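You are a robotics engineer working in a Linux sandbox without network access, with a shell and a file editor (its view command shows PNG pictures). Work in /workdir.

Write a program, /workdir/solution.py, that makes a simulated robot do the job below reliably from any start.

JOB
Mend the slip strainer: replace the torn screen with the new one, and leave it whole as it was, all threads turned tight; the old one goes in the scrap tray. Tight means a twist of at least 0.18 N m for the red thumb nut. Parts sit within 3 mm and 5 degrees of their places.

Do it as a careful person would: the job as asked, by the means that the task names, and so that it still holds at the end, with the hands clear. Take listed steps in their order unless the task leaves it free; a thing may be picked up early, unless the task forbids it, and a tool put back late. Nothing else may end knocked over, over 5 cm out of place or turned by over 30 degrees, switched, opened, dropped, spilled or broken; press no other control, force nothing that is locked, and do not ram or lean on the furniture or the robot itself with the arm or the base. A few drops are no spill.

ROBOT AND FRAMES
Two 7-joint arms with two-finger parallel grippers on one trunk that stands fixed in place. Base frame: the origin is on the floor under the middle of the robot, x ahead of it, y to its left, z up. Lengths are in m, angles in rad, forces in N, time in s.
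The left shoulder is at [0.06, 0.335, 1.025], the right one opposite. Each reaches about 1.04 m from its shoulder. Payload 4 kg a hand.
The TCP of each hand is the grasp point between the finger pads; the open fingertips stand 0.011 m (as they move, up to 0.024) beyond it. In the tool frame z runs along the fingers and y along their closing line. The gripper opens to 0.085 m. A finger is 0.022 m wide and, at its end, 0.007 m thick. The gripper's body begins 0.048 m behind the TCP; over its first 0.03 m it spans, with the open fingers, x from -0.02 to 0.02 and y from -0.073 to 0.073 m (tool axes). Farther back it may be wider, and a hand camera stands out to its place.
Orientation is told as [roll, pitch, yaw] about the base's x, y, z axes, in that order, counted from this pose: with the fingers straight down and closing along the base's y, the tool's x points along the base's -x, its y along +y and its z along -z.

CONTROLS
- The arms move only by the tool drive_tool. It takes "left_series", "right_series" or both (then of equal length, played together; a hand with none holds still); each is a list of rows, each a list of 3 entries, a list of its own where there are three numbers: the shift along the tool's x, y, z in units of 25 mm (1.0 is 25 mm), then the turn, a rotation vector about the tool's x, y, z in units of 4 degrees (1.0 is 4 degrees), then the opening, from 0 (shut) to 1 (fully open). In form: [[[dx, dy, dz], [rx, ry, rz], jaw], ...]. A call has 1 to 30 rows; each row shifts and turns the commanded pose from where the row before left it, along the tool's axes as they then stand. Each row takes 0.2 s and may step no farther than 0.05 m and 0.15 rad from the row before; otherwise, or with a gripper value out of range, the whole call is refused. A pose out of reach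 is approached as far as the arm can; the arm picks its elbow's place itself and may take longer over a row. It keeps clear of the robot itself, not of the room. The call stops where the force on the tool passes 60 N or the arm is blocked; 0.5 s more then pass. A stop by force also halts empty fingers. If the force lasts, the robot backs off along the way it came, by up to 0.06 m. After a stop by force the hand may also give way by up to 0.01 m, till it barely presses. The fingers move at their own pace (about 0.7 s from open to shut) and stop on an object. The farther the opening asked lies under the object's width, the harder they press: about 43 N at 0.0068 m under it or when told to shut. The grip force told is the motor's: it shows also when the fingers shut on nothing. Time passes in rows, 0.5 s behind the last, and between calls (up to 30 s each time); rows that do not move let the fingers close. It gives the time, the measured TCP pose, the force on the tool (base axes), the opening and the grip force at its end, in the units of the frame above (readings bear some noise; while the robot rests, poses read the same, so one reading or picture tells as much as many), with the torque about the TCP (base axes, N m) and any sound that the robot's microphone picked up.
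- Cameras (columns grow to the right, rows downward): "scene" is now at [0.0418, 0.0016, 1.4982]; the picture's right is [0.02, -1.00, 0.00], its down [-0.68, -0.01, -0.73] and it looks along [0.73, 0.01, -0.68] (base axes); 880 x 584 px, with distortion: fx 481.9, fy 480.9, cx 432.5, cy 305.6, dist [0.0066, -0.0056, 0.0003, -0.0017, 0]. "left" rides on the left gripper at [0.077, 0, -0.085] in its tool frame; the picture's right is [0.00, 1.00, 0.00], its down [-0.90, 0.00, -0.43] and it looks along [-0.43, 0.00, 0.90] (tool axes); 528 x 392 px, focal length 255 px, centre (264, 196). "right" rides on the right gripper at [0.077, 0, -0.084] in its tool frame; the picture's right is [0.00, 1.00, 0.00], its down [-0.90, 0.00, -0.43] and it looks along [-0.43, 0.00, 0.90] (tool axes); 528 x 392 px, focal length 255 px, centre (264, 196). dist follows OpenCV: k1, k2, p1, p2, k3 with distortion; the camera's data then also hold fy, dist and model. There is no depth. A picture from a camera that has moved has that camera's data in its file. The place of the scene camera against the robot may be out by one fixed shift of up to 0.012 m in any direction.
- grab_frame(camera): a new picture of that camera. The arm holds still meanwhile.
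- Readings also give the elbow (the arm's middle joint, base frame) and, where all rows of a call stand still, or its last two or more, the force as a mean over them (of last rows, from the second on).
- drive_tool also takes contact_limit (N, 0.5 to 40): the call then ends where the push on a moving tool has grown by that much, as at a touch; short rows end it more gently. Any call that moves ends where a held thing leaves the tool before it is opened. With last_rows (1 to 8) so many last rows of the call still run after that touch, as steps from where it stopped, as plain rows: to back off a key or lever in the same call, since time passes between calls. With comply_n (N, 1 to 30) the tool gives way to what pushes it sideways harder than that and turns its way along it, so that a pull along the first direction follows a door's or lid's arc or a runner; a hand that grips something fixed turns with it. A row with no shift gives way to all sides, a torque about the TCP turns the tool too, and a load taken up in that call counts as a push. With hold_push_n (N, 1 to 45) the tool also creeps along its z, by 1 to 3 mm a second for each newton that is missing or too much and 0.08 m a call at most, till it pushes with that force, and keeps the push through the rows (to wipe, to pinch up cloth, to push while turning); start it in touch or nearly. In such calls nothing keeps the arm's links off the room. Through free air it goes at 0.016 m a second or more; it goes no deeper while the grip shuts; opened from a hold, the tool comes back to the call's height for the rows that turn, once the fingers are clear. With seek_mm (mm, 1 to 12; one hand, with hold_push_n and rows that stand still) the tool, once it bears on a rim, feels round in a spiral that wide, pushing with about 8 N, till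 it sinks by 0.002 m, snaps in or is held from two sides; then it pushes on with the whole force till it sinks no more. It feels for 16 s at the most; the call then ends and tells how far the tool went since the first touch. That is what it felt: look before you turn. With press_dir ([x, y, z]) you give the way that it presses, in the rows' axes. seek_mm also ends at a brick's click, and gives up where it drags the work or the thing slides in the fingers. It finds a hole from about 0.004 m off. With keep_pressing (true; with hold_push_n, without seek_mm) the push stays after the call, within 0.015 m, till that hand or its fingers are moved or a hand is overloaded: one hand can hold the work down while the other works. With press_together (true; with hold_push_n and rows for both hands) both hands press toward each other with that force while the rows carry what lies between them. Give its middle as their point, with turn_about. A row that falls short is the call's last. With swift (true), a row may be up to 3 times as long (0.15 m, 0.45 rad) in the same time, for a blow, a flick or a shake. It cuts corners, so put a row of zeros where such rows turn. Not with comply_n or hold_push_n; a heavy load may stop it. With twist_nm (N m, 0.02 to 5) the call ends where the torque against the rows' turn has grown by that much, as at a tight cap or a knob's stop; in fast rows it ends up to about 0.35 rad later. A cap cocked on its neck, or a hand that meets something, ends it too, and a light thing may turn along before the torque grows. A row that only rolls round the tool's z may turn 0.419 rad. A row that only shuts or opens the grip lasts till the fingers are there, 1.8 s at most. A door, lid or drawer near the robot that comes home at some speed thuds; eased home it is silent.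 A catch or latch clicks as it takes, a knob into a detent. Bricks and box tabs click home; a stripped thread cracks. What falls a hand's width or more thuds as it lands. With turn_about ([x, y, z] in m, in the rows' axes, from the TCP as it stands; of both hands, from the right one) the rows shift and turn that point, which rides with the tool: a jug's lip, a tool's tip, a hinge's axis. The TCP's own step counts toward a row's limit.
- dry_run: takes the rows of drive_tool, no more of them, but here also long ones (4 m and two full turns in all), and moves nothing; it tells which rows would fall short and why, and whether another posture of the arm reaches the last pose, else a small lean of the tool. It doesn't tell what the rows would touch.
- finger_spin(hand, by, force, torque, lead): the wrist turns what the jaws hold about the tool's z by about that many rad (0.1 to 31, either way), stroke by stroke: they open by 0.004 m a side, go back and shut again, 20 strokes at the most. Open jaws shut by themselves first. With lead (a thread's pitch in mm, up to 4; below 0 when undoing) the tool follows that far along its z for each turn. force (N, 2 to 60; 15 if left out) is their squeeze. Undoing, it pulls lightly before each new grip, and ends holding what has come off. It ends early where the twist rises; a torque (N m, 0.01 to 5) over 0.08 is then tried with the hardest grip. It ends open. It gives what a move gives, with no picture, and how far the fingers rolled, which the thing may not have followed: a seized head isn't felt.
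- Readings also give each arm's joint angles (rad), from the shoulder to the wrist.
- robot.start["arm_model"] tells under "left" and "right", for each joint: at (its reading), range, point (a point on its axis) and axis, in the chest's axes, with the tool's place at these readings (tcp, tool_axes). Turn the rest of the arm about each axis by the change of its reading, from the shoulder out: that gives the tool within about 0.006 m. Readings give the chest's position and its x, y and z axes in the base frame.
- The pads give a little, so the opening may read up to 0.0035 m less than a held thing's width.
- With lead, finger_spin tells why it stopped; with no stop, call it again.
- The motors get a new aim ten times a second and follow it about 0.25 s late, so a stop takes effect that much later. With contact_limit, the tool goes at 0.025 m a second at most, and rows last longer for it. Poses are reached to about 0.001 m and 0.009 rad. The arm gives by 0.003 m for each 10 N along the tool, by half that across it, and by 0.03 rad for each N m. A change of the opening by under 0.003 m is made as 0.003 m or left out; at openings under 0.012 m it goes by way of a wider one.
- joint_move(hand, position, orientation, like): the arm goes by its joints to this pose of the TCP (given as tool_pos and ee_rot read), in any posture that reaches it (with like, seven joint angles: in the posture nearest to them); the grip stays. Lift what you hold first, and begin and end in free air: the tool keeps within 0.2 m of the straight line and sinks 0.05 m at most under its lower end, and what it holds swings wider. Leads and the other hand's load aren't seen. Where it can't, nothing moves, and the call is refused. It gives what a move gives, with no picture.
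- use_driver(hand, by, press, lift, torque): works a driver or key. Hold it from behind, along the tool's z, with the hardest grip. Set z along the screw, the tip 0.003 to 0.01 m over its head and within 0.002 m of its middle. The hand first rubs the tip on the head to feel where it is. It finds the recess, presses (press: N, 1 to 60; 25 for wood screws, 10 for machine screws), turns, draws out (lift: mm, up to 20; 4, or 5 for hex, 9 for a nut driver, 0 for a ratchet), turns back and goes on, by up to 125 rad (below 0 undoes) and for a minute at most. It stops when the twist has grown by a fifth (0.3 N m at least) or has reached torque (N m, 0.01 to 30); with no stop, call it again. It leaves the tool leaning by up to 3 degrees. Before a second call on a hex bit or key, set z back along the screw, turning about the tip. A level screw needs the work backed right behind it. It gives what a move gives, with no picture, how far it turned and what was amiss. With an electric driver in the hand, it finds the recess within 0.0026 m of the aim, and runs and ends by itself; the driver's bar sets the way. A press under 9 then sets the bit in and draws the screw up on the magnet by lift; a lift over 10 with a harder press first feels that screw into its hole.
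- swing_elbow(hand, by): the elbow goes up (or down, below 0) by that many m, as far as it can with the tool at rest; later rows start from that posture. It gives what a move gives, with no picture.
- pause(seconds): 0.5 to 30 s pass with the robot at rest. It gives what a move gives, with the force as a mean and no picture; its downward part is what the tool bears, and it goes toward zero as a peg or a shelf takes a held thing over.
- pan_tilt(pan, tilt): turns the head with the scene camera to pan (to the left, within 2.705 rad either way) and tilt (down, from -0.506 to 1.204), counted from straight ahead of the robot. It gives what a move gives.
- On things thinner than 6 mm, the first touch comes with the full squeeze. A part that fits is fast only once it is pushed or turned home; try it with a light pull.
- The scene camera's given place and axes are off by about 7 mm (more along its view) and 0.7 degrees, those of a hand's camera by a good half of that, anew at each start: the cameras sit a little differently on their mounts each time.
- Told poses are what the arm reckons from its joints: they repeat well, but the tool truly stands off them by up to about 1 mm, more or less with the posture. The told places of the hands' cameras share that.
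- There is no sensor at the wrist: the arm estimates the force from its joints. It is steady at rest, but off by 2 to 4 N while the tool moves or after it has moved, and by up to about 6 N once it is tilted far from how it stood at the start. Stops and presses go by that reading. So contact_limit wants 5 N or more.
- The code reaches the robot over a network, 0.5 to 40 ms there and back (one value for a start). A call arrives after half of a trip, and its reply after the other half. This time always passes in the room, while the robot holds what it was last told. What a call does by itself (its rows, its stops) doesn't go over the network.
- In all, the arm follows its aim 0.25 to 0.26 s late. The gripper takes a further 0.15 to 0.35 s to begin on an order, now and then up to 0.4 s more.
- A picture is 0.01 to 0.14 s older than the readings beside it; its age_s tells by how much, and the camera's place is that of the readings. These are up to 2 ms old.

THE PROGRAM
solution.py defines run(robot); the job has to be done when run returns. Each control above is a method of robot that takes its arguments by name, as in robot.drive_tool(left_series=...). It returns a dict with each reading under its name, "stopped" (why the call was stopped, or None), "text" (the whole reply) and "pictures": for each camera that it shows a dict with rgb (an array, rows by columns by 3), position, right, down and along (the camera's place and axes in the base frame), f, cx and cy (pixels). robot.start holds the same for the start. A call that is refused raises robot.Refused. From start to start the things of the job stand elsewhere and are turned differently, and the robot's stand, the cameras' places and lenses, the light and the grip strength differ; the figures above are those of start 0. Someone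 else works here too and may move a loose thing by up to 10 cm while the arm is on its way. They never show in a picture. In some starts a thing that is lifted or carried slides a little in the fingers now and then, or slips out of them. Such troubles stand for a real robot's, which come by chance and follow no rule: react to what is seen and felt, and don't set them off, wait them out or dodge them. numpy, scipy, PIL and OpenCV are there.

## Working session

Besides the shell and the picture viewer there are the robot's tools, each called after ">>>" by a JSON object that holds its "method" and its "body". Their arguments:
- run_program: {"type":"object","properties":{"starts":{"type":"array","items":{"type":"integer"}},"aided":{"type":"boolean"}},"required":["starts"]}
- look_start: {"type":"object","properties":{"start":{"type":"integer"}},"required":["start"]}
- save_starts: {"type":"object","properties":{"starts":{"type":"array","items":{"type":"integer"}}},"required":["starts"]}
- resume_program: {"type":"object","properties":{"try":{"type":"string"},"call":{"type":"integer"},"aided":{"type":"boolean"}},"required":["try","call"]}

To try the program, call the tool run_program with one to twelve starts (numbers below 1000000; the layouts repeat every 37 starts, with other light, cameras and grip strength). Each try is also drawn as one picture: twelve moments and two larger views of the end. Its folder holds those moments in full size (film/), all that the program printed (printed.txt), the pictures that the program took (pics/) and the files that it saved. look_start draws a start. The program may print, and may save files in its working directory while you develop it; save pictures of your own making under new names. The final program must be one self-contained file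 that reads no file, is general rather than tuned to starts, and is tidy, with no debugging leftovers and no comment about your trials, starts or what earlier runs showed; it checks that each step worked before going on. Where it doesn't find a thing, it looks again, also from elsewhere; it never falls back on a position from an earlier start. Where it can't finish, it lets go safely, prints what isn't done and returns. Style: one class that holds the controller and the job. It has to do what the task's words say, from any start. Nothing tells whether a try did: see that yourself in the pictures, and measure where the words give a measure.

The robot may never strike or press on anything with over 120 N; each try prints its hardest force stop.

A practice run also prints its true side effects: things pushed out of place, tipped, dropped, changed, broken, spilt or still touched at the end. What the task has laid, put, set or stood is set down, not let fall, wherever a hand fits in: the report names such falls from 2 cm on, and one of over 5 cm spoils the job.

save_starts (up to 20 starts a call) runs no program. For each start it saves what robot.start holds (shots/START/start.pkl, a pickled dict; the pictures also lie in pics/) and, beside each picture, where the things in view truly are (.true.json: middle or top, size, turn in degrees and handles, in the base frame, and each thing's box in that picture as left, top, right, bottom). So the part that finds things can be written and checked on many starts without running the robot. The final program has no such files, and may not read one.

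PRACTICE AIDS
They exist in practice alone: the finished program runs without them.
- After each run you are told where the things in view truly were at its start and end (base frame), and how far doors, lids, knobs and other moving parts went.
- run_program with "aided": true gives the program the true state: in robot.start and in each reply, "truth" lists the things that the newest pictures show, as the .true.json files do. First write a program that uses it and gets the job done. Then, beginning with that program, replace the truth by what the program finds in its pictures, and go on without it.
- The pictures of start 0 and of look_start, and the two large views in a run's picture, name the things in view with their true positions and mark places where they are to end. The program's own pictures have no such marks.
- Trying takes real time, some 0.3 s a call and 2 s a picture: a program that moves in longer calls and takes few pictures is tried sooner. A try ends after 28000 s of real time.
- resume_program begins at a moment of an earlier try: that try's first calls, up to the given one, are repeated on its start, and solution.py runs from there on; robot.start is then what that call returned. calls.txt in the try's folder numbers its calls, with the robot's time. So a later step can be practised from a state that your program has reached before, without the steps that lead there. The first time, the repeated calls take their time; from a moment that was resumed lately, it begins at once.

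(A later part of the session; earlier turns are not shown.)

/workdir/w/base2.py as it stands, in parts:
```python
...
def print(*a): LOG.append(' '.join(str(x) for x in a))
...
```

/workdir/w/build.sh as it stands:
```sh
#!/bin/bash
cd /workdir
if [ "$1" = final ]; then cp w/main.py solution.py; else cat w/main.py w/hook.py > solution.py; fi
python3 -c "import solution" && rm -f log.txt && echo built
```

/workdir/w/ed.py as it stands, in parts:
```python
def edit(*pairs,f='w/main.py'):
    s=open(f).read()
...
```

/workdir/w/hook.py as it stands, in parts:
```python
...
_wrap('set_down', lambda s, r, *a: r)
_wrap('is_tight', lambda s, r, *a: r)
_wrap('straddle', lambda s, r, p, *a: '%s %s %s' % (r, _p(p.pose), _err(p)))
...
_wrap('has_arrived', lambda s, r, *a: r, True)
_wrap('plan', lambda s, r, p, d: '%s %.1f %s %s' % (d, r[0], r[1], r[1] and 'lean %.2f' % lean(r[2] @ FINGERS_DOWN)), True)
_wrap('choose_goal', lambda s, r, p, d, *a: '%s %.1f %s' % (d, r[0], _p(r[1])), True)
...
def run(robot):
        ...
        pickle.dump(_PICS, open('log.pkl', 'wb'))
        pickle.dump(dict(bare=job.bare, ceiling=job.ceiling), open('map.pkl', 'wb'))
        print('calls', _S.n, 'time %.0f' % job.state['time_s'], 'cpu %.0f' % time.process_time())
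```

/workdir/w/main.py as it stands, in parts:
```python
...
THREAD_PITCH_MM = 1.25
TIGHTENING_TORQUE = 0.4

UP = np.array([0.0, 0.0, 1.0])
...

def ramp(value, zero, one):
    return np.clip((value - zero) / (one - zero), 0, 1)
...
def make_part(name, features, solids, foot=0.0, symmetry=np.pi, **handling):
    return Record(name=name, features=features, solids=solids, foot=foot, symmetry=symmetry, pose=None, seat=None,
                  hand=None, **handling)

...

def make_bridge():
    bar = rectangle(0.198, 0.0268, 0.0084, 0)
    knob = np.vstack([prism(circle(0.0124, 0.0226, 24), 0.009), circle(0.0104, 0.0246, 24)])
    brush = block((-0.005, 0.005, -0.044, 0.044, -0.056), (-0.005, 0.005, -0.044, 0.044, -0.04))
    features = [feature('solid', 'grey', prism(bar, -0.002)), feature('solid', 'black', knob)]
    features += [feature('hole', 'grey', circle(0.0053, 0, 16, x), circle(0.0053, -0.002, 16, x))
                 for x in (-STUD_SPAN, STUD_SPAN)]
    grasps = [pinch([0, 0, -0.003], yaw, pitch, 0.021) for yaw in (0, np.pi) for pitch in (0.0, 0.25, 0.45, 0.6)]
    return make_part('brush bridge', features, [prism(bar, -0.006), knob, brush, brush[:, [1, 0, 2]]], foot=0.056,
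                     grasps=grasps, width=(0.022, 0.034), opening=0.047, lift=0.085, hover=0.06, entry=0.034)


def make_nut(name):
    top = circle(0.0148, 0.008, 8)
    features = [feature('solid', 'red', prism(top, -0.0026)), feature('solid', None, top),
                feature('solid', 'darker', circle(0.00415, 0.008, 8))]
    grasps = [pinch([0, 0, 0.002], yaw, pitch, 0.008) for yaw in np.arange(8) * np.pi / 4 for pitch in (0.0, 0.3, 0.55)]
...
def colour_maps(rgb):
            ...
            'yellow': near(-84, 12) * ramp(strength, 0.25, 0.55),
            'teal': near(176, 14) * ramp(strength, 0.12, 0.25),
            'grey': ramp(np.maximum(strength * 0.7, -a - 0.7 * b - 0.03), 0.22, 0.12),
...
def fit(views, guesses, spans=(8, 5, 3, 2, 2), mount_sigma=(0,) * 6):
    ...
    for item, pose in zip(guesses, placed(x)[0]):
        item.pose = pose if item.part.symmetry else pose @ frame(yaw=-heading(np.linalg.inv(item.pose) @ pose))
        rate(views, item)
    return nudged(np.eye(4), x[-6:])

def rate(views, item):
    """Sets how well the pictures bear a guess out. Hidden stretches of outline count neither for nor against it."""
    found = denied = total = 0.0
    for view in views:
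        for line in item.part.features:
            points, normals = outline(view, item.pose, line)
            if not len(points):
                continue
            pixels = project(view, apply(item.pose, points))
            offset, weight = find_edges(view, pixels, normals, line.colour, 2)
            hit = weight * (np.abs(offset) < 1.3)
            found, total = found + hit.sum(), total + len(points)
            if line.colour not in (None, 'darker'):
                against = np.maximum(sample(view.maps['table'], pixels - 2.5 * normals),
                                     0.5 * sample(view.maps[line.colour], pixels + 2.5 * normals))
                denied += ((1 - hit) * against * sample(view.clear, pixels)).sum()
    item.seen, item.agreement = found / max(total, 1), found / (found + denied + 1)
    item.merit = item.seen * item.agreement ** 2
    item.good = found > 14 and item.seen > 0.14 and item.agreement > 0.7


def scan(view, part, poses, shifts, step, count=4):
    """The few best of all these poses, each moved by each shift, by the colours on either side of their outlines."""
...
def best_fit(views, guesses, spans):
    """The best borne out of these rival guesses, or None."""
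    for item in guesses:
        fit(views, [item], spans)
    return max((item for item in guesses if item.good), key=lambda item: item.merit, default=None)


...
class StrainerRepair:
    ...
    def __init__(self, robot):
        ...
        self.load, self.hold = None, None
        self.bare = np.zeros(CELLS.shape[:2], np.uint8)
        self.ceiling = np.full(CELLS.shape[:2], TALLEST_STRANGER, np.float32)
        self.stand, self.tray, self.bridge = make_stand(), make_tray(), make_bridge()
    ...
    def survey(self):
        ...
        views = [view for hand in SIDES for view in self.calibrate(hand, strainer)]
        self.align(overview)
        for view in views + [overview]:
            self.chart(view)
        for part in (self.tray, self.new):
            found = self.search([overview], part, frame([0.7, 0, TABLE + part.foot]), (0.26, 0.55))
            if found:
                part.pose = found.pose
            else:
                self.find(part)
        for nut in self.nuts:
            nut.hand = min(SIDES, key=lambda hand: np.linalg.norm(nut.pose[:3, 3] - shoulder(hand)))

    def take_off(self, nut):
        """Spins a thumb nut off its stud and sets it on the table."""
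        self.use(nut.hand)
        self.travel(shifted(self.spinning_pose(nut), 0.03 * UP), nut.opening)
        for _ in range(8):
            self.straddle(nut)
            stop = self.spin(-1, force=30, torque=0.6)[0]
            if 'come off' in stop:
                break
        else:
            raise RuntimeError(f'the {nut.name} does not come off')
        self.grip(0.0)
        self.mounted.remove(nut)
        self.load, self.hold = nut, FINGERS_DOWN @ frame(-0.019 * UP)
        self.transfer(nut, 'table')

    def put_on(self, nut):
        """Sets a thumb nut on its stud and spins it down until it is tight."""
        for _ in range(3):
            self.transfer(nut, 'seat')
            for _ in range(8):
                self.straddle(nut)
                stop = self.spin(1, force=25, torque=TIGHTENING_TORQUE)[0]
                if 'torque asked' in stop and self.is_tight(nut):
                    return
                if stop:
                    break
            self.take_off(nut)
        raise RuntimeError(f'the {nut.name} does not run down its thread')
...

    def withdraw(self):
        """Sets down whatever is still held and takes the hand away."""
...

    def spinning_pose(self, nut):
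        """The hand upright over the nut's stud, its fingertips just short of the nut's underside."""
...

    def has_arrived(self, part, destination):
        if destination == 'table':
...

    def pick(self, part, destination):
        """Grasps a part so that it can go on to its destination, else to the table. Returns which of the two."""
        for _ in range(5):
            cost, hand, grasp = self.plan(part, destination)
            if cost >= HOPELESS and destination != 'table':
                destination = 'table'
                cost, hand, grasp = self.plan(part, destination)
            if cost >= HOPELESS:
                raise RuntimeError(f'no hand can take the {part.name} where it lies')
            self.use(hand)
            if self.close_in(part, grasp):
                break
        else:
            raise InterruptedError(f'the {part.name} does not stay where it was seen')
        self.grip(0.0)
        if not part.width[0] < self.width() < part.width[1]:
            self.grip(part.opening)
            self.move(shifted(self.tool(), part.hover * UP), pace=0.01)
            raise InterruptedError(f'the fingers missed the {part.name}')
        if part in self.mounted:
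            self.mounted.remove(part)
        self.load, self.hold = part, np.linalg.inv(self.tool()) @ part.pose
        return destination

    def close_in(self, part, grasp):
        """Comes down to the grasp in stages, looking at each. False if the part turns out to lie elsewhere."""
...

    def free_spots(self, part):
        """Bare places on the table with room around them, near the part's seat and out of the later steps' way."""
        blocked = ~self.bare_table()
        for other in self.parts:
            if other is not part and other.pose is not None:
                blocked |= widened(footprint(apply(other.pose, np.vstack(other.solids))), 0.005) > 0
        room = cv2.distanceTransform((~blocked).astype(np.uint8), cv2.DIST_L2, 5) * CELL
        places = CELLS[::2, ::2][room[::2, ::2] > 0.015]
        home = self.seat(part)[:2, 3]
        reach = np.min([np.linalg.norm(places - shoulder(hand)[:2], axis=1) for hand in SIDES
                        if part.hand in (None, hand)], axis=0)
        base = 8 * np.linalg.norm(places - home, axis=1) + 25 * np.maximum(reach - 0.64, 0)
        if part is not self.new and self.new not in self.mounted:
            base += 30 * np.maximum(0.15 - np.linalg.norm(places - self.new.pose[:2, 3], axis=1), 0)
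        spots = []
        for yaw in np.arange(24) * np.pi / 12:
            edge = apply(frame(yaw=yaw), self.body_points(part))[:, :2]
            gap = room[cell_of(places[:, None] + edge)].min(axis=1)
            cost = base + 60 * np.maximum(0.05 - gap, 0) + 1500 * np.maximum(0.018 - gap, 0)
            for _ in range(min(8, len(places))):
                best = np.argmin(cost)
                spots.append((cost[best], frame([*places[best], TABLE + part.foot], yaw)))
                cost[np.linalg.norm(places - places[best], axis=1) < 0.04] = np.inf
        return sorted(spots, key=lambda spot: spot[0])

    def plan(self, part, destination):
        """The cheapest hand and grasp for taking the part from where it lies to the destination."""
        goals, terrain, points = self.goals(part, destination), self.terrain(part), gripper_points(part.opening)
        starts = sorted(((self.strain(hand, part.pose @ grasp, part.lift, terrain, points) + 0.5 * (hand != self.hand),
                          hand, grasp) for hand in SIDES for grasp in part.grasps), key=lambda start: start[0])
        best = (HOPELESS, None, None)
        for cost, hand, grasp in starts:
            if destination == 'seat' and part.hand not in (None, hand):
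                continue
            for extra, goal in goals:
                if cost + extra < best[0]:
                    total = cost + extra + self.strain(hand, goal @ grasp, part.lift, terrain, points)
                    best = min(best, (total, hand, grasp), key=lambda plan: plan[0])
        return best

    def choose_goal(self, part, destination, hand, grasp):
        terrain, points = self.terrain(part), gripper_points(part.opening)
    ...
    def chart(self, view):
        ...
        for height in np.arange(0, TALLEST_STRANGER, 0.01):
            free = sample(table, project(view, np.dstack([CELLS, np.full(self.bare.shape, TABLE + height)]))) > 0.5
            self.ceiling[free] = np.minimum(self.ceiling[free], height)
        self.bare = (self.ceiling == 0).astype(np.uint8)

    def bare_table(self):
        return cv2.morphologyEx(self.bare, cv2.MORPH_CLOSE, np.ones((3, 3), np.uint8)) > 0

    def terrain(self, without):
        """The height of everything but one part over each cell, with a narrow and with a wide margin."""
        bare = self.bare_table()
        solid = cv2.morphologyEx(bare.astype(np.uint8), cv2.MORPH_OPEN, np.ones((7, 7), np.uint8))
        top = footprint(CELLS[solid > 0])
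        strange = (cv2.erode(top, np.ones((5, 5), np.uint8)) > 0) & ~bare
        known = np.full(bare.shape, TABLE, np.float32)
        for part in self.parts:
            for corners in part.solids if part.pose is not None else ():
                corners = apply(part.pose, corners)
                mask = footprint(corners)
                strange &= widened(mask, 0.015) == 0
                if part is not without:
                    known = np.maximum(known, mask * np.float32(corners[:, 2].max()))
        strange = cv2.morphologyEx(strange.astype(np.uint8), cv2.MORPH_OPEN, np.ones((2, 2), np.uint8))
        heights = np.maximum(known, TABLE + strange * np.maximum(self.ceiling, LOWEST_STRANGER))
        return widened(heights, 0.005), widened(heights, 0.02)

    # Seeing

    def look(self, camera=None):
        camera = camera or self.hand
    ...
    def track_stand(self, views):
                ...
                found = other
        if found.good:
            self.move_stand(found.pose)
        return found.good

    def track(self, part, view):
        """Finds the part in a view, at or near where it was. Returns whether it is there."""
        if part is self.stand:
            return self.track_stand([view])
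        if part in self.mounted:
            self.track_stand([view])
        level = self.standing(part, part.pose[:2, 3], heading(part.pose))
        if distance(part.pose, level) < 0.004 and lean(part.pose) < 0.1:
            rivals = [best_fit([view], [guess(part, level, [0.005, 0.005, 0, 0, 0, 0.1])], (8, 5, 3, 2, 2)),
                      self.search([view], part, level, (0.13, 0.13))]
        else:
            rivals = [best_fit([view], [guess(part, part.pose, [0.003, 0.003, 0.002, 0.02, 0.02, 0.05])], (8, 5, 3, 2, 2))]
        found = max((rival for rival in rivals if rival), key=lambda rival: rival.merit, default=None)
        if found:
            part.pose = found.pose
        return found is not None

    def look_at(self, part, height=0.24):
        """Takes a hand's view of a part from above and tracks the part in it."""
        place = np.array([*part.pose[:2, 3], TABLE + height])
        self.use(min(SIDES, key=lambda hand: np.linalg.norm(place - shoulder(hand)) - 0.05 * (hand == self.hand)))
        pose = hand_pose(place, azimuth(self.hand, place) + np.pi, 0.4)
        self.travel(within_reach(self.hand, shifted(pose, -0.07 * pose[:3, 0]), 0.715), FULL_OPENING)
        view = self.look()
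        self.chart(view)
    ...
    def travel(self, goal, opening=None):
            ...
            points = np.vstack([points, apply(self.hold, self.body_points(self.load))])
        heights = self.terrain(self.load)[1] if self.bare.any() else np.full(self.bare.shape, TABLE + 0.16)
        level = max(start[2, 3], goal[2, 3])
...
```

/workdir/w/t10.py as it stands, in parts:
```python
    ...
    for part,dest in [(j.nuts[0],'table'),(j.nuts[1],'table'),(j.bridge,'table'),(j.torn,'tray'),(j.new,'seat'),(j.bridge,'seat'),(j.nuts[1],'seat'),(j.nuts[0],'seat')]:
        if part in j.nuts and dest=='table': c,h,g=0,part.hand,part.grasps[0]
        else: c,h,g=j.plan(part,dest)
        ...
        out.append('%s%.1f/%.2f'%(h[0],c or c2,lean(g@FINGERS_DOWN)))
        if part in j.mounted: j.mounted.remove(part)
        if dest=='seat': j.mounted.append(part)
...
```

```bash
cd /workdir; f(){ sed -n "$2" runs/$1/log.txt | grep -v "\. fit\|drive_ [lr][0-9]*  t" | cut -c1-170; echo; }; f 008_start148 485,515p; f 008_start3 485,530p; f 008_start3 634,680p; grep -n "plan " runs/008_start3/log.txt
```

```text
        = track second thumb nut True [0.5310 -0.1096 0.7480 y-164 l0.0] ERR [0.0, 0.4, 0.0] yaw 0.7 tilt 0 (0.4s)
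        #251 look right (pic 64)
        = track second thumb nut True [0.5309 -0.1097 0.7480 y-165 l0.0] ERR [-0.1, 0.3, 0.0] yaw -0.4 tilt 0 (0.5s)
        #254 drive_ r7 {'contact_limit': 8} t 856 [ 0.5312 -0.1087  0.7655] [ 0.    0.   -1.32] F [-2. -2.  1.] w 0.0448 j7 1.18  
        #257 look right (pic 65)
        = track second thumb nut True [0.5306 -0.1090 0.7480 y152 l0.0] ERR [-0.4, 1.0, 0.0] yaw 1.7 tilt 0 (0.6s)
      = close_in False (1.7s)
      = plan seat 0.6 right lean 0.00 (0.0s)
      > close_in second thumb nut
        #260 look right (pic 66)
        = track second thumb nut True [0.5311 -0.1096 0.7480 y151 l0.0] ERR [0.1, 0.4, 0.0] yaw 0.7 tilt 0 (0.3s)
        #262 look right (pic 67)
        = track second thumb nut True [0.5308 -0.1091 0.7480 y149 l0.0] ERR [-0.2, 0.9, 0.0] yaw -0.8 tilt 0 (0.4s)

      > close_in second thumb nut
        #249 look right (pic 65)
        = track second thumb nut True [0.5607 -0.1192 0.7480 y-89 l0.0] ERR [0.7, -0.2, 0.0] yaw 0.4 tilt 0 (0.3s)
        #252 look right (pic 66)
        = track second thumb nut True [0.5607 -0.1189 0.7480 y-133 l0.0] ERR [0.7, 0.1, 0.0] yaw 1.2 tilt 0 (0.5s)
      = close_in False (0.9s)
      = plan seat 1.2 right lean 0.00 (0.0s)
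      > close_in second thumb nut
        #255 look right (pic 67)
        = track second thumb nut True [0.5609 -0.1192 0.7480 y-134 l0.0] ERR [0.9, -0.2, 0.0] yaw 0.5 tilt 0 (0.3s)
        #258 look right (pic 68)
        = track second thumb nut True [0.5609 -0.1191 0.7480 y-177 l0.0] ERR [0.9, -0.1, 0.0] yaw 1.6 tilt 0 (0.4s)
      = close_in False (0.9s)
      = plan seat 1.2 right lean 0.00 (0.0s)
      > close_in second thumb nut
        #261 look right (pic 69)
        = track second thumb nut True [0.5610 -0.1194 0.7480 y-179 l0.0] ERR [1.0, -0.4, 0.0] yaw 0.2 tilt 0 (0.3s)
        #264 look right (pic 70)
        = track second thumb nut True [0.5609 -0.1188 0.7480 y-178 l0.0] ERR [0.9, 0.2, 0.0] yaw 1.4 tilt 0 (0.4s)
        #267 drive_ r7 {'contact_limit': 8} t 859 [ 0.5612 -0.1186  0.766 ] [-0.    0.   -1.53] F [-2.  1.  0.] w 0.0443 j7 1.01  

      > park
      > close_in first thumb nut
        #326 look left (pic 83)
        = track first thumb nut True [0.6121 0.1106 0.7480 y140 l0.0] ERR [1.1, -0.4, 0.0] yaw 5.8 tilt 0 (0.2s)
      = close_in False (0.3s)
      = plan seat 2.1 left lean 0.30 (0.0s)
      > close_in first thumb nut
        #328 look left (pic 84)
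        = track first thumb nut True [0.6121 0.1102 0.7480 y131 l0.0] ERR [1.1, -0.8, 0.0] yaw -2.6 tilt 0 (0.2s)
        #330 look left (pic 85)
        = track first thumb nut True [0.6122 0.1108 0.7480 y134 l0.0] ERR [1.2, -0.2, 0.0] yaw -0.4 tilt 0 (0.3s)
        #332 drive_ l7 {'contact_limit': 8} t 1132 [0.6066 0.1102 0.7674] [-0.    0.3   3.11] F [ 0. -2. -2.] w 0.0450 j7 -0.56  
        #334 look left (pic 86)
        = track first thumb nut True [0.6121 0.1111 0.7480 y90 l0.0] ERR [1.1, 0.1, 0.0] yaw 1.4 tilt 0 (0.4s)
      = close_in False (1.2s)
      = plan seat 2.0 left lean 0.30 (0.0s)
      > close_in first thumb nut
        #337 look left (pic 87)
        = track first thumb nut True [0.6120 0.1103 0.7480 y84 l0.0] ERR [1.0, -0.7, 0.0] yaw -5.4 tilt 0 (0.2s)
        #339 look left (pic 88)
        = track first thumb nut True [0.6117 0.1103 0.7480 y89 l0.0] ERR [0.7, -0.7, 0.0] yaw 0.1 tilt 0 (0.3s)
        #341 drive_ l6 {'contact_limit': 8} t 1144 [0.6073 0.1137 0.7677] [0.   0.3  2.34] F [0. 1. 0.] w 0.0450 j7 0.31  

213:    = plan table 6.6 right lean 0.25 (0.4s)
276:    = plan tray 0.6 right lean 0.00 (0.0s)
343:    = plan seat 2.2 left lean 0.30 (0.0s)
413:    = plan seat 3.8 right lean 0.25 (0.0s)
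484:      = plan seat 1.2 right lean 0.00 (0.0s)
499:      = plan seat 1.2 right lean 0.00 (0.0s)
514:      = plan seat 1.2 right lean 0.00 (0.0s)
633:      = plan seat 2.6 left lean 0.30 (0.0s)
645:      = plan seat 2.1 left lean 0.30 (0.0s)
665:      = plan seat 2.0 left lean 0.30 (0.0s)
```

```bash
cd /workdir; cp w/main.py w/main_v1.py; python3 - <<'E'
import sys; sys.path.insert(0,'w')
from ed import *
between("def make_bridge():","def make_nut",'''def make_bridge():
    bar = rectangle(0.198, 0.0268, 0.0084, 0)
    knob = np.vstack([prism(circle(0.0124, 0.0226, 24), 0.009), circle(0.0104, 0.0246, 24)])
    arm, brush = (block((-0.0055, 0.0055, -0.0437, 0.0437, -0.0392), (-0.0055, 0.0055, -0.0437, 0.0437, z))
                  for z in (-0.0472, -0.056))
    features = [feature('solid', 'grey', prism(bar, -0.002)), feature('solid', 'black', knob),
                feature('solid', 'wood', arm)]
    for x in (-STUD_SPAN, STUD_SPAN):
        features += [feature('hole', 'grey', circle(0.0053, 0, 16, x), circle(0.0053, -0.002, 16, x)),
                     feature('solid', None, circle(0.0053, 0, 16, x))]
    grasps = [pinch([0, 0, -0.003], yaw, pitch, 0.021) for yaw in (0, np.pi) for pitch in (0.0, 0.25, 0.45, 0.6)]
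    return make_part('brush bridge', features, [prism(bar, -0.006), knob, brush, brush[:, [1, 0, 2]]], foot=0.056,
                     grasps=grasps, width=(0.022, 0.034), opening=0.047, lift=0.085, hover=0.06, entry=0.034)


''')
edit("""            'teal': near""","""            'wood': near(-74, 14) * ramp(strength, 0.15, 0.28) * ramp(strength, 1.0, 0.7),
            'teal': near""")
between("def rate(views, item):","def scan(",'''def rate(views, item):
    """Sets how well the pictures bear a guess out. Hidden stretches of outline count neither for nor against it."""
    found = denied = total = 0.0
    for view in views:
        for line in item.part.features:
            points, normals = outline(view, item.pose, line)
            if not len(points):
                continue
            pixels = project(view, apply(item.pose, points))
            hit, any_edge = (weight * (np.abs(offset) < 1.3) for offset, weight in
                             (find_edges(view, pixels, normals, colour, 2) for colour in (line.colour, None)))
            found, total = found + hit.sum(), total + len(points)
            if line.colour not in (None, 'darker'):
                against = np.maximum(sample(view.maps['table'], pixels - 2.5 * normals),
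                                     0.5 * (1 - any_edge) * sample(view.maps[line.colour], pixels + 2.5 * normals))
                denied += ((1 - hit) * against * sample(view.clear, pixels)).sum()
    item.seen, item.agreement = found / max(total, 1), found / (found + denied + 1)
    item.merit = item.seen * item.agreement ** 2
    item.good = found > 14 and item.seen > 0.14 and item.agreement > 0.7


''')
edit('''    """The best borne out of these rival guesses, or None."""
    for item in guesses:
        fit(views, [item], spans)
    return max((item for item in guesses if item.good), key=lambda item: item.merit, default=None)
''','''    """The best borne out of these rival guesses, or None. The first one wins a close contest."""
    for item in guesses:
        fit(views, [item], spans)
    best = max(guesses, key=lambda item: item.merit * (1.15 if item is guesses[0] else 1), default=None)
    return best if best and best.good else None
''')
E
cat > w/t11.py <<'E'
import sys,glob,re; sys.path.insert(0,'/workdir/w')
from rv import *
import collections
st=collections.defaultdict(list)
last=[]
_b=M.best_fit
def bf(v,g,s):
    r=_b(v,g,s); last.append((r,g)); return r
M.best_fit=bf
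for d in sorted(glob.glob('runs/'+sys.argv[1])):
    d=d[5:]; L=load(d)
    for k,e in enumerate(L):
        if not e['load'] or (len(sys.argv)>2 and sys.argv[2] not in e['load']): continue
        j=job(e); v=view(e,j); j.look=lambda:v; last.clear(); j.watch_load(); t=tpose(e,j.load)
        if t is None: continue
        err=(j.load.pose-t)[:3,3]*1000; r,g=last[-1]; b=max(g,key=lambda x:x.merit)
        wrong=[x.merit/b.merit for x in g if distance(x.pose,b.pose)>0.005]
        st[e['load']].append((*err,b.seen,b.agreement,max(wrong,default=0)))
        if np.linalg.norm(err)>3 or not r: print(d,k,e['load'],err,r is not None,'%.2f %.2f'%(b.seen,b.agreement))
for k,v in st.items():
    v=np.array(v); print(k,len(v),'med',np.median(abs(v[:,:3]),0),'max',abs(v[:,:3]).max(0),'seen',np.percentile(v[:,3],[0,10,50]).round(2),'agr',np.percentile(v[:,4],[0,10,50]).round(2),'rival',np.percentile(v[:,5],[50,90,100]).round(2))
E
python3 w/t11.py '008_*' brush
```

```text
brush bridge 55 med [0.5372 0.5057 0.4769] max [1.5246 1.4267 1.4909] seen [0.28 0.32 0.4 ] agr [0.85 0.89 0.93] rival [0.17 0.34 0.41]
```

```bash
cd /workdir; python3 - <<'E'
import sys; sys.path.insert(0,'w')
from ed import *
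edit('''def ramp(value''','''def twin_nearest(pose, other, symmetry):
    """Of the poses that look alike, turned about their own z by multiples of symmetry, the one nearest the other."""
    angle = heading(np.linalg.inv(pose) @ other)
    return pose @ frame(yaw=round(angle / symmetry) * symmetry if symmetry else angle)


def ramp(value''',
'''        item.pose = pose if item.part.symmetry else pose @ frame(yaw=-heading(np.linalg.inv(item.pose) @ pose))
''','''        item.pose = twin_nearest(pose, item.pose, item.part.symmetry)
''',
"TIGHTENING_TORQUE = 0.4\n","RUNNING_TORQUE, TIGHTENING_TORQUE, LOOSENING_TORQUE = 0.08, 0.4, 0.6\n",
"self.bare = np.zeros(CELLS.shape[:2], np.uint8)\n        self.ceiling","self.ceiling",
)
between("        self.align(overview)\n","    def withdraw(self):",'''        self.align(overview)
        for view in views + [overview]:
            self.chart(view)
        for part in (self.tray, self.new):
            if found := self.search([overview], part, frame([0.7, 0, TABLE + part.foot]), (0.26, 0.55)):
                part.pose = found.pose
            else:
                self.find(part)
        for part in self.parts:
            self.ceiling[widened(footprint(apply(part.pose, np.vstack(part.solids))), 0.015) > 0] = 0

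    def take_off(self, nut):
        """Spins a thumb nut off its stud and sets it on the table."""
        self.persist(nut, lambda: nut not in self.mounted or self.unscrew(nut), 'does not come off')
        if self.load:
            self.transfer(nut, 'table')

    def put_on(self, nut):
        """Sets a thumb nut on its stud and spins it down until it is tight."""
        def attempt():
            if nut not in self.mounted:
                self.transfer(nut, 'seat')
            if self.run_down(nut):
                return self.tighten(nut)
            self.take_off(nut)
            return False

        self.persist(nut, attempt, 'does not go tight')

    def transfer(self, part, destination):
        """Brings a part to its 'seat', the 'tray' or the 'table'."""
        def attempt():
            goal = destination if self.load is part else self.pick(part, destination)
            return self.place(part, goal) == destination and self.has_arrived(part, destination)

        self.persist(part, attempt, f'could not be brought to the {destination}')
        if destination == 'seat':
            self.mounted.append(part)

    def persist(self, part, attempt, failure):
        """Repeats the attempt until it returns true; after a mishap the part is first looked for anew."""
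        for _ in range(7):
            try:
                if attempt():
                    return
            except InterruptedError as trouble:
                print(f'Trying again: {trouble}.')
                if self.load is None:
                    self.find(part)
        raise RuntimeError(f'the {part.name} {failure}')

    def inspect(self):
        """Looks the tray and the finished strainer over."""
        self.find(self.torn)
        self.find(self.tray)
        if not self.has_arrived(self.torn, 'tray'):
            self.transfer(self.torn, 'tray')
        for part in [self.new, self.bridge] + self.nuts:
            self.find(part)
            if distance(part.pose, self.stand.pose @ part.seat) > 0.004:
                raise RuntimeError(f'the {part.name} is not in its place')

''')
between("    def spinning_pose(self, nut):","    def has_arrived(",'''    def unscrew(self, nut):
        """Spins the nut up its stud until it comes off in the fingers. Returns whether it did."""
        for _ in range(6):
            self.straddle(nut)
            if 'come off' in self.spin(-1, 30, LOOSENING_TORQUE)[0]:
                self.grip(0.0)
                self.take_over(nut, FINGERS_DOWN @ frame(-0.019 * UP))
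                return True
        return False

    def run_down(self, nut):
        """Spins the nut down lightly until it binds. Returns whether it then lies on the bridge."""
        bound = False
        for _ in range(7):
            self.straddle(nut)
            if bound:
                return nut.pose[2, 3] < TABLE + NUT_SEAT + 0.002
            bound = 'twist' in self.spin(1, 25, RUNNING_TORQUE)[0]
        return False

    def tighten(self, nut):
        """Turns the nut on until a fresh grip meets the tightening torque at once. Returns whether it did."""
        for turns in range(5):
            stop, rolled = self.spin(1, 25, TIGHTENING_TORQUE)
            self.straddle(nut)
            if turns and 'torque asked' in stop and rolled < 1.0:
                return nut.pose[2, 3] < TABLE + NUT_SEAT + 0.002
        return False

    def spinning_pose(self, nut):
        """The hand upright over the nut's stud, its fingertips just short of the nut's underside."""
        seat = apply(self.stand.pose, nut.seat[:3, 3])
        place = np.array([*(seat[:2] + nut.pose[:2, 3]) / 2, np.clip(nut.pose[2, 3], seat[2], seat[2] + 0.01) + 0.018])
        return hand_pose(place, middle_yaw(self.hand, place))

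    def straddle(self, nut):
        """Centres the open fingers of the nearer hand on a nut that is on its stud, with the wrist unwound."""
        for _ in range(5):
            self.use(self.nearer_hand(nut.pose[:3, 3], 0.01))
            goal = self.spinning_pose(nut)
            around = distance(goal, self.tool()) < 0.008
            if around:
                self.opening[self.hand] = nut.opening
                self.move(goal, unwind=True)
            else:
                self.travel(shifted(goal, nut.hover * UP), nut.opening)
            self.sight_on_stud(nut)
            if distance(goal, self.spinning_pose(nut)) < (0.006 if around else 0.02):
                goal = self.spinning_pose(nut)
                self.move(shifted(goal, (self.tool() - goal)[2, 3] * UP), exact=True)
                self.lower(goal)
                if around:
                    return
        raise InterruptedError(f'the {nut.name} does not stay where it was seen')

    def sight_on_stud(self, nut):
        """Measures where the stand is and how high the nut stands on its stud."""
        view = self.look()
        self.track_stand([view])
        seat = self.stand.pose @ nut.seat
        found = best_fit([view], [guess(nut, seat @ frame(z * UP, yaw), [0.0007, 0.0007, 0.004, 0, 0, 0.3])
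                                  for z in (0.001, 0.006) for yaw in steps(np.pi / 12, np.pi / 12)], (6, 4, 3, 2))
        if not found:
            raise InterruptedError(f'the {nut.name} is not on its stud')
        nut.pose = found.pose

    def spin(self, sense, force, torque):
        """One run of strokes on a nut; returns why it stopped and how far the fingers rolled."""
        reply = self.call('finger_spin', hand=self.hand, by=31 * sense, force=force, torque=torque,
                          lead=THREAD_PITCH_MM * sense)
        self.opening[self.hand] = self.width()
        rolled = reply['text'].partition('fingers rolled:')[2].split()
        return reply['stopped'] or '', abs(float(rolled[0])) if rolled else 0.0

    # Picking and placing

''')
between("    def pick(self, part, destination):","    def close_in(",'''    def pick(self, part, destination):
        """Grasps a part so that it can go on to its destination, else to the table. Returns which of the two."""
        for _ in range(5):
            plan = self.plan(part, destination) or self.plan(part, 'table')
            if not plan:
                raise InterruptedError(f'no hand can take the {part.name} where it lies')
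            self.use(plan.hand)
            if self.close_in(part, plan.grasp):
                self.grip(0.0)
                self.take_over(part, np.linalg.inv(self.tool()) @ part.pose)
                return plan.destination
        raise InterruptedError(f'the {part.name} does not stay where it was seen')

    def take_over(self, part, hold):
        """Makes the part the hand's load, provided that the fingers have shut on it."""
        if not part.width[0] < self.width() < part.width[1]:
            self.grip(part.opening)
            self.move(shifted(self.tool(), part.hover * UP), pace=0.01)
            raise InterruptedError(f'the fingers missed the {part.name}')
        if part in self.mounted:
            self.mounted.remove(part)
        self.load, self.hold = part, hold

''')
between("    def free_spots(self, part):","    def choose_goal(",'''    def free_spots(self, part):
        """Bare places on the table with room around them, near the part's seat and out of the later steps' way."""
        taken = [(other, other.pose) for other in self.parts if other is not part]
        if part in self.nuts and self.torn in self.mounted and (later := self.plan(self.bridge, 'table')):
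            taken.append((self.bridge, later.goal))
        free = self.bare_table().astype(np.uint8)
        for other, pose in taken:
            free[widened(footprint(apply(pose, np.vstack(other.solids))), 0.005) > 0] = 0
        room = cv2.distanceTransform(free, cv2.DIST_L2, 5) * CELL
        places = CELLS[::2, ::2][room[::2, ::2] > 0.015]
        home = self.seat(part)[:3, 3]
        hands = [self.nearer_hand(home)] if part in self.nuts else SIDES
        reach = np.min([np.linalg.norm(places - shoulder(hand)[:2], axis=1) for hand in hands], axis=0)
        base = 8 * np.linalg.norm(places - home[:2], axis=1) + 25 * np.maximum(reach - 0.64, 0)
        if part is not self.new and self.new not in self.mounted:
            base += 30 * np.maximum(0.15 - np.linalg.norm(places - self.new.pose[:2, 3], axis=1), 0)
        spots = []
        for yaw in np.arange(24) * np.pi / 12:
            edge = apply(frame(yaw=yaw), self.body_points(part))[:, :2]
            gap = room[cell_of(places[:, None] + edge)].min(axis=1)
            cost = base + 80 * np.maximum(0.05 - gap, 0) + 1500 * np.maximum(0.018 - gap, 0)
            for _ in range(min(8, len(places))):
                best = np.argmin(cost)
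                spots.append((cost[best], frame([*places[best], TABLE + part.foot], yaw)))
                cost[np.linalg.norm(places - places[best], axis=1) < 0.04] = np.inf
        return sorted(spots, key=lambda spot: spot[0])

    def plan(self, part, destination):
        """The cheapest hand, grasp and goal for taking the part from where it lies to the destination, or None."""
        goals, terrain, points = self.goals(part, destination), self.terrain(part), gripper_points(part.opening)
        starts = sorted(((self.strain(hand, part.pose @ grasp, part.lift, terrain, points) + 0.5 * (hand != self.hand),
                          hand, grasp) for hand in SIDES for grasp in part.grasps), key=lambda start: start[0])
        best, least = None, HOPELESS
        for cost, hand, grasp in starts:
            for extra, goal in goals:
                if cost + extra < least:
                    total = cost + extra + self.strain(hand, goal @ grasp, part.lift, terrain, points)
                    if total < least:
                        best, least = Record(hand=hand, grasp=grasp, goal=goal, destination=destination), total
        return best

    def nearer_hand(self, place, loyalty=0.0):
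        """The hand whose shoulder is nearer to the place; the working hand keeps the job if within loyalty."""
        return min(SIDES, key=lambda hand: np.linalg.norm(place - shoulder(hand)) - loyalty * (hand == self.hand))

''')
between("        self.bare = (self.ceiling == 0)","    # Seeing",'''
    def bare_table(self):
        """The one connected area that was seen to be table."""
        bare = (self.ceiling == 0).astype(np.uint8)
        for operation in (cv2.MORPH_CLOSE, cv2.MORPH_OPEN):
            bare = cv2.morphologyEx(bare, operation, np.ones((3, 3), np.uint8))
        patches = cv2.connectedComponents(bare, connectivity=4)[1]
        return patches == 1 + np.argmax(np.bincount(patches.ravel(), minlength=2)[1:])

    def terrain(self, without):
        """The height of everything but one part over each cell, with a narrow and with a wide margin."""
        bare = self.bare_table()
        if not bare.any():
            return [np.full(bare.shape, TABLE + 0.16)] * 2
        strange = cv2.erode(footprint(CELLS[bare]), np.ones((5, 5), np.uint8)) & (self.ceiling > 0) & ~bare
        strange = cv2.morphologyEx(strange, cv2.MORPH_OPEN, np.ones((2, 2), np.uint8))
        heights = TABLE + strange * np.maximum(self.ceiling, LOWEST_STRANGER)
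        for part in self.parts:
            if part is not without and part.pose is not None:
                for corners in (apply(part.pose, solid) for solid in part.solids):
                    heights = np.maximum(heights, footprint(corners) * np.float32(corners[:, 2].max()))
        return widened(heights, 0.005), widened(heights, 0.02)

''')
edit("np.full(self.bare.shape, TABLE + height)","np.full(CELLS.shape[:2], TABLE + height)",
"heights = self.terrain(self.load)[1] if self.bare.any() else np.full(self.bare.shape, TABLE + 0.16)","heights = self.terrain(self.load)[1]",
"seat=None,\n                  hand=None, **handling)","seat=None,\n                  **handling)",
"self.use(min(SIDES, key=lambda hand: np.linalg.norm(place - shoulder(hand)) - 0.05 * (hand == self.hand)))","self.use(self.nearer_hand(place, 0.08))",
)
between("    def track(self, part, view):","    def look_at(",'''    def track(self, part, view):
        """Finds the part in a view, at or near where it was. Returns whether it is there."""
        if part is self.stand or part in self.mounted:
            seen = self.track_stand([view])
            if part is self.stand:
                return seen
        level = self.standing(part, part.pose[:2, 3], heading(part.pose))
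        if distance(part.pose, level) < 0.004 and lean(part.pose) < 0.1:
            rivals = [best_fit([view], [guess(part, level, [0.005, 0.005, 0, 0, 0, 0.1])], (8, 5, 3, 2, 2)),
                      self.search([view], part, level, (0.13, 0.13))]
        else:
            poses = [part.pose]
            if part.seat is not None and distance(part.pose, self.seat(part)) < 0.05:
                poses.append(twin_nearest(self.seat(part), part.pose, 0.0 if part in self.nuts else part.symmetry))
            sigma = [0.003, 0.003, 0.003, 0.03, 0.03, 0.1]
            rivals = [best_fit([view], [guess(part, pose, sigma) for pose in poses], (8, 5, 3, 2, 2))]
        found = max((rival for rival in rivals if rival), key=lambda rival: rival.merit, default=None)
        if found:
            part.pose = twin_nearest(found.pose, part.pose, part.symmetry)
            if part in self.mounted and distance(part.pose, self.seat(part)) > 0.02:
                self.mounted.remove(part)
        return found is not None

''')
edit("""        if found.good:
            self.move_stand(found.pose)
""","""        if found.good:
            self.move_stand(twin_nearest(found.pose, self.stand.pose, np.pi))
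""","""        if found:
            self.hold = np.linalg.inv(tool) @ found.pose
""","""        if found:
            self.hold = np.linalg.inv(tool) @ twin_nearest(found.pose, expected, part.symmetry)
""")
edit("_wrap('is_tight', lambda s, r, *a: r)","_wrap('tighten', lambda s, r, *a: r)\n_wrap('run_down', lambda s, r, *a: r)",
"'%s %.1f %s %s' % (d, r[0], r[1], r[1] and 'lean %.2f' % lean(r[2] @ FINGERS_DOWN))","'%s %s %s' % (p.name, d, r and '%s lean %.2f %s' % (r.hand, lean(r.grasp @ FINGERS_DOWN), _p(r.goal)))",
"dict(bare=job.bare, ceiling=job.ceiling)","dict(ceiling=job.ceiling)",f='w/hook.py')
s=open('w/t10.py').read()
a=s.index("        if part in j.nuts and dest=='table'"); b=s.index("        if part in j.mounted")
s=s[:a]+'''        if part in j.nuts and dest=='table': h,g=j.nearer_hand(part.pose[:3,3]),part.grasps[0]
        else:
            p=j.plan(part,dest)
            if p is None: out.append('NONE '+part.name); continue
            h,g=p.hand,p.grasp
        j.hand=h; c2,goal=j.choose_goal(part,dest,h,g); part.pose=goal
        out.append('%s%.1f/%.2f'%(h[0],c2,lean(g@FINGERS_DOWN)))
'''+s[b:]
open('w/t10.py','w').write(s)
E
time python3 w/t10.py
```

```text
_start1 28s stand [-0.2, 0.3] new [-3.0, -1.1] tray [-3.8, 0.8] | l3.2/0.00 l2.3/0.00 l3.9/0.00 r0.7/0.00 l1.0/0.30 l1.2/0.00 l0.3/0.00 l0.3/0.00 2s
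start14 26s stand [0.8, -0.0] new [-0.1, -1.5] tray [-2.7, 2.6] | r3.2/0.00 l3.4/0.00 r4.4/0.25 r0.7/0.00 l1.5/0.00 r2.1/0.25 l1.2/0.30 r0.4/0.00 2s
start16 27s stand [-1.1, 0.5] new [-3.4, -0.2] tray [-2.0, 1.2] | l2.4/0.00 l1.7/0.00 l5.6/0.00 l0.7/0.00 l0.1/0.00 l1.2/0.00 l0.3/0.00 l0.3/0.00 2s
start20 26s stand [0.7, -0.2] new [-1.9, -1.6] tray [-2.6, 0.5] | l2.5/0.00 l1.9/0.00 l6.1/0.00 l0.9/0.00 l1.6/0.45 l1.3/0.00 l0.3/0.00 l0.3/0.00 2s
start21 27s stand [-0.8, 0.6] new [-1.4, 0.4] tray [-2.7, 0.9] | r1.4/0.00 l3.0/0.00 r3.0/0.25 r1.1/0.00 l0.7/0.00 r2.9/0.25 r1.3/0.30 r0.4/0.00 2s
start26 26s stand [-0.4, 0.5] new [-1.0, 1.1] tray [-1.5, 2.1] | l3.0/0.00 l3.1/0.00 l3.4/0.00 l2.0/0.00 l0.1/0.00 l1.2/0.00 l0.3/0.00 l0.3/0.00 2s
_start3 27s stand [1.2, -0.6] new [-1.4, -0.7] tray [-0.2, 1.5] | l1.9/0.00 r2.3/0.00 r3.0/0.25 r0.8/0.00 l1.0/0.30 r3.0/0.25 r0.4/0.00 r1.3/0.30 2s
start30 26s stand [-0.7, 0.4] new [2.0, 2.0] tray [-0.7, 0.6] | r2.4/0.00 l2.9/0.00 l6.4/0.25 r0.7/0.00 l1.6/0.45 l2.0/0.25 l0.3/0.00 r0.5/0.00 2s
start31 26s stand [0.2, -0.6] new [0.9, 0.6] tray [0.4, 0.1] | l2.7/0.00 r2.7/0.00 r4.3/0.25 r0.7/0.00 l1.0/0.30 r3.2/0.25 r0.4/0.00 r1.3/0.30 2s
start32 26s stand [0.5, 0.1] new [3.1, -0.1] tray [3.1, 0.4] | l3.1/0.00 r3.1/0.00 l2.5/0.00 r0.6/0.00 r0.2/0.00 l1.1/0.00 r0.4/0.00 r0.4/0.00 2s
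start34 27s stand [1.8, 0.5] new [3.0, 1.9] tray [3.2, 1.6] | r4.4/0.00 r3.6/0.00 r3.9/0.00 r0.7/0.00 l0.1/0.00 r1.4/0.00 r0.4/0.00 r0.4/0.00 2s
_start7 28s stand [0.7, -0.6] new [0.1, -0.6] tray [0.3, -0.8] | l3.2/0.00 r3.2/0.00 l5.6/0.00 r0.7/0.00 l0.1/0.00 l1.1/0.00 r0.4/0.00 l0.3/0.00 2s
real	5m46.353s
user	5m36.633s
sys	0m7.717s
```

View /workdir/w/a.png

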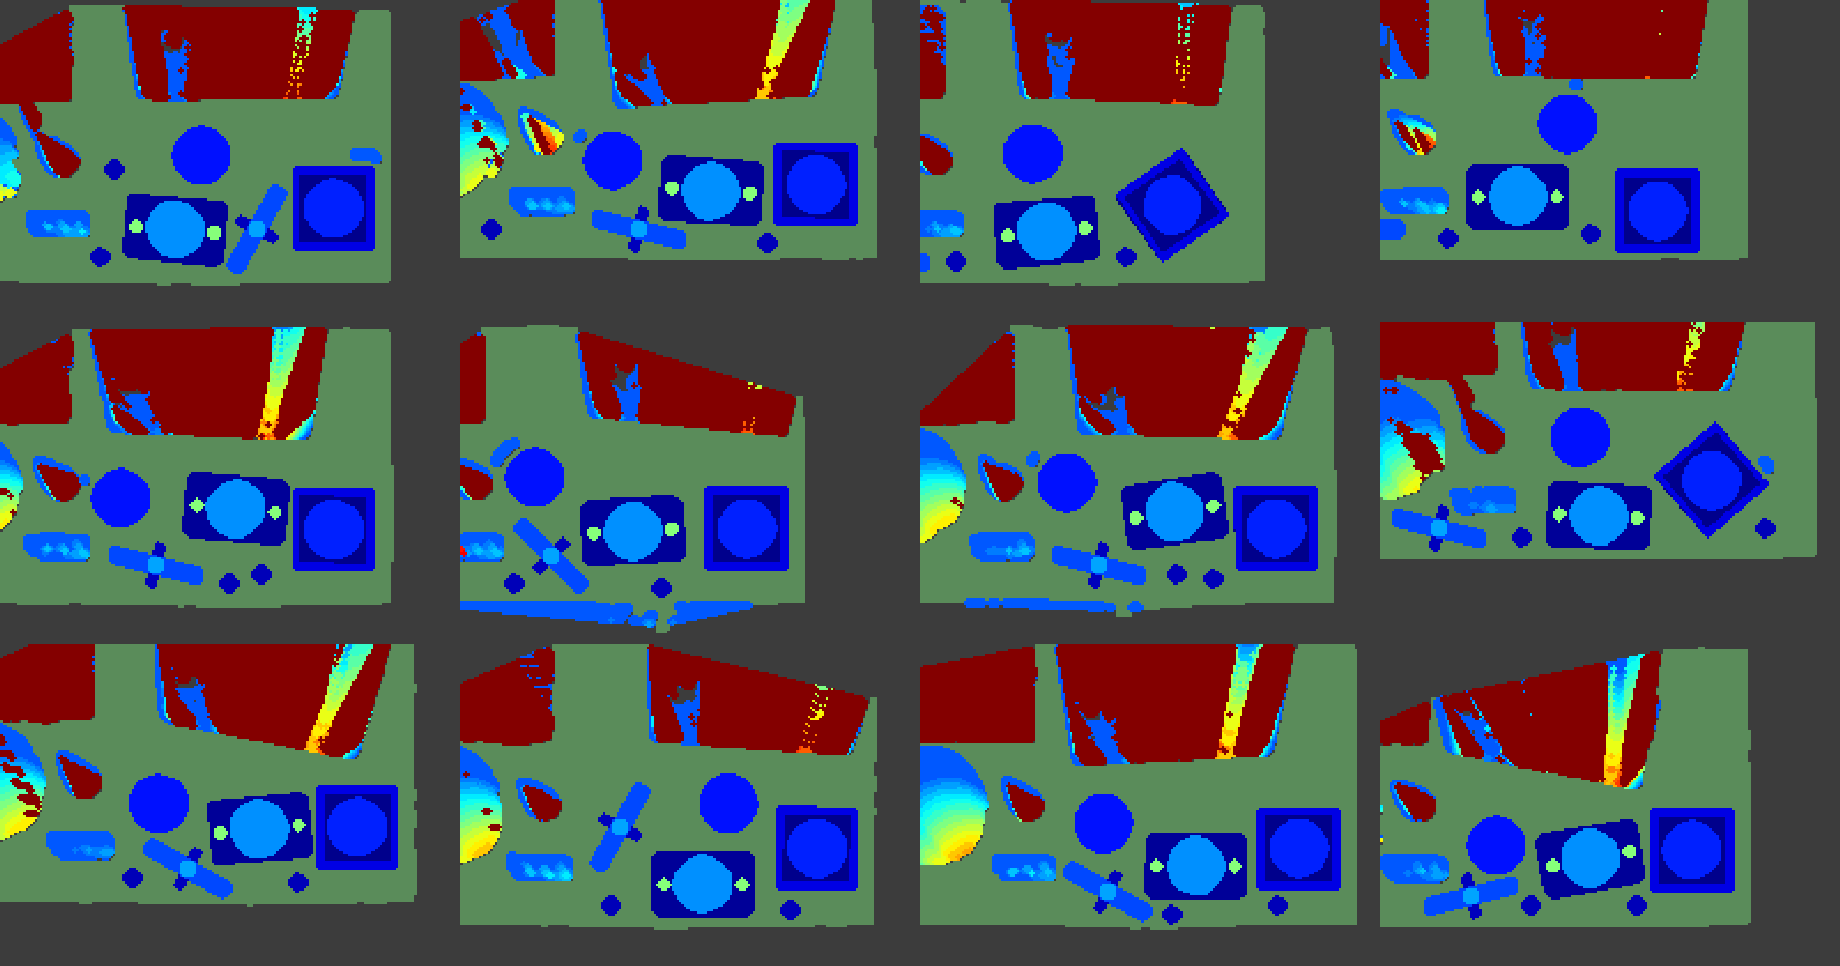

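```bash
cd /workdir; w/build.sh
```

```text
built
```

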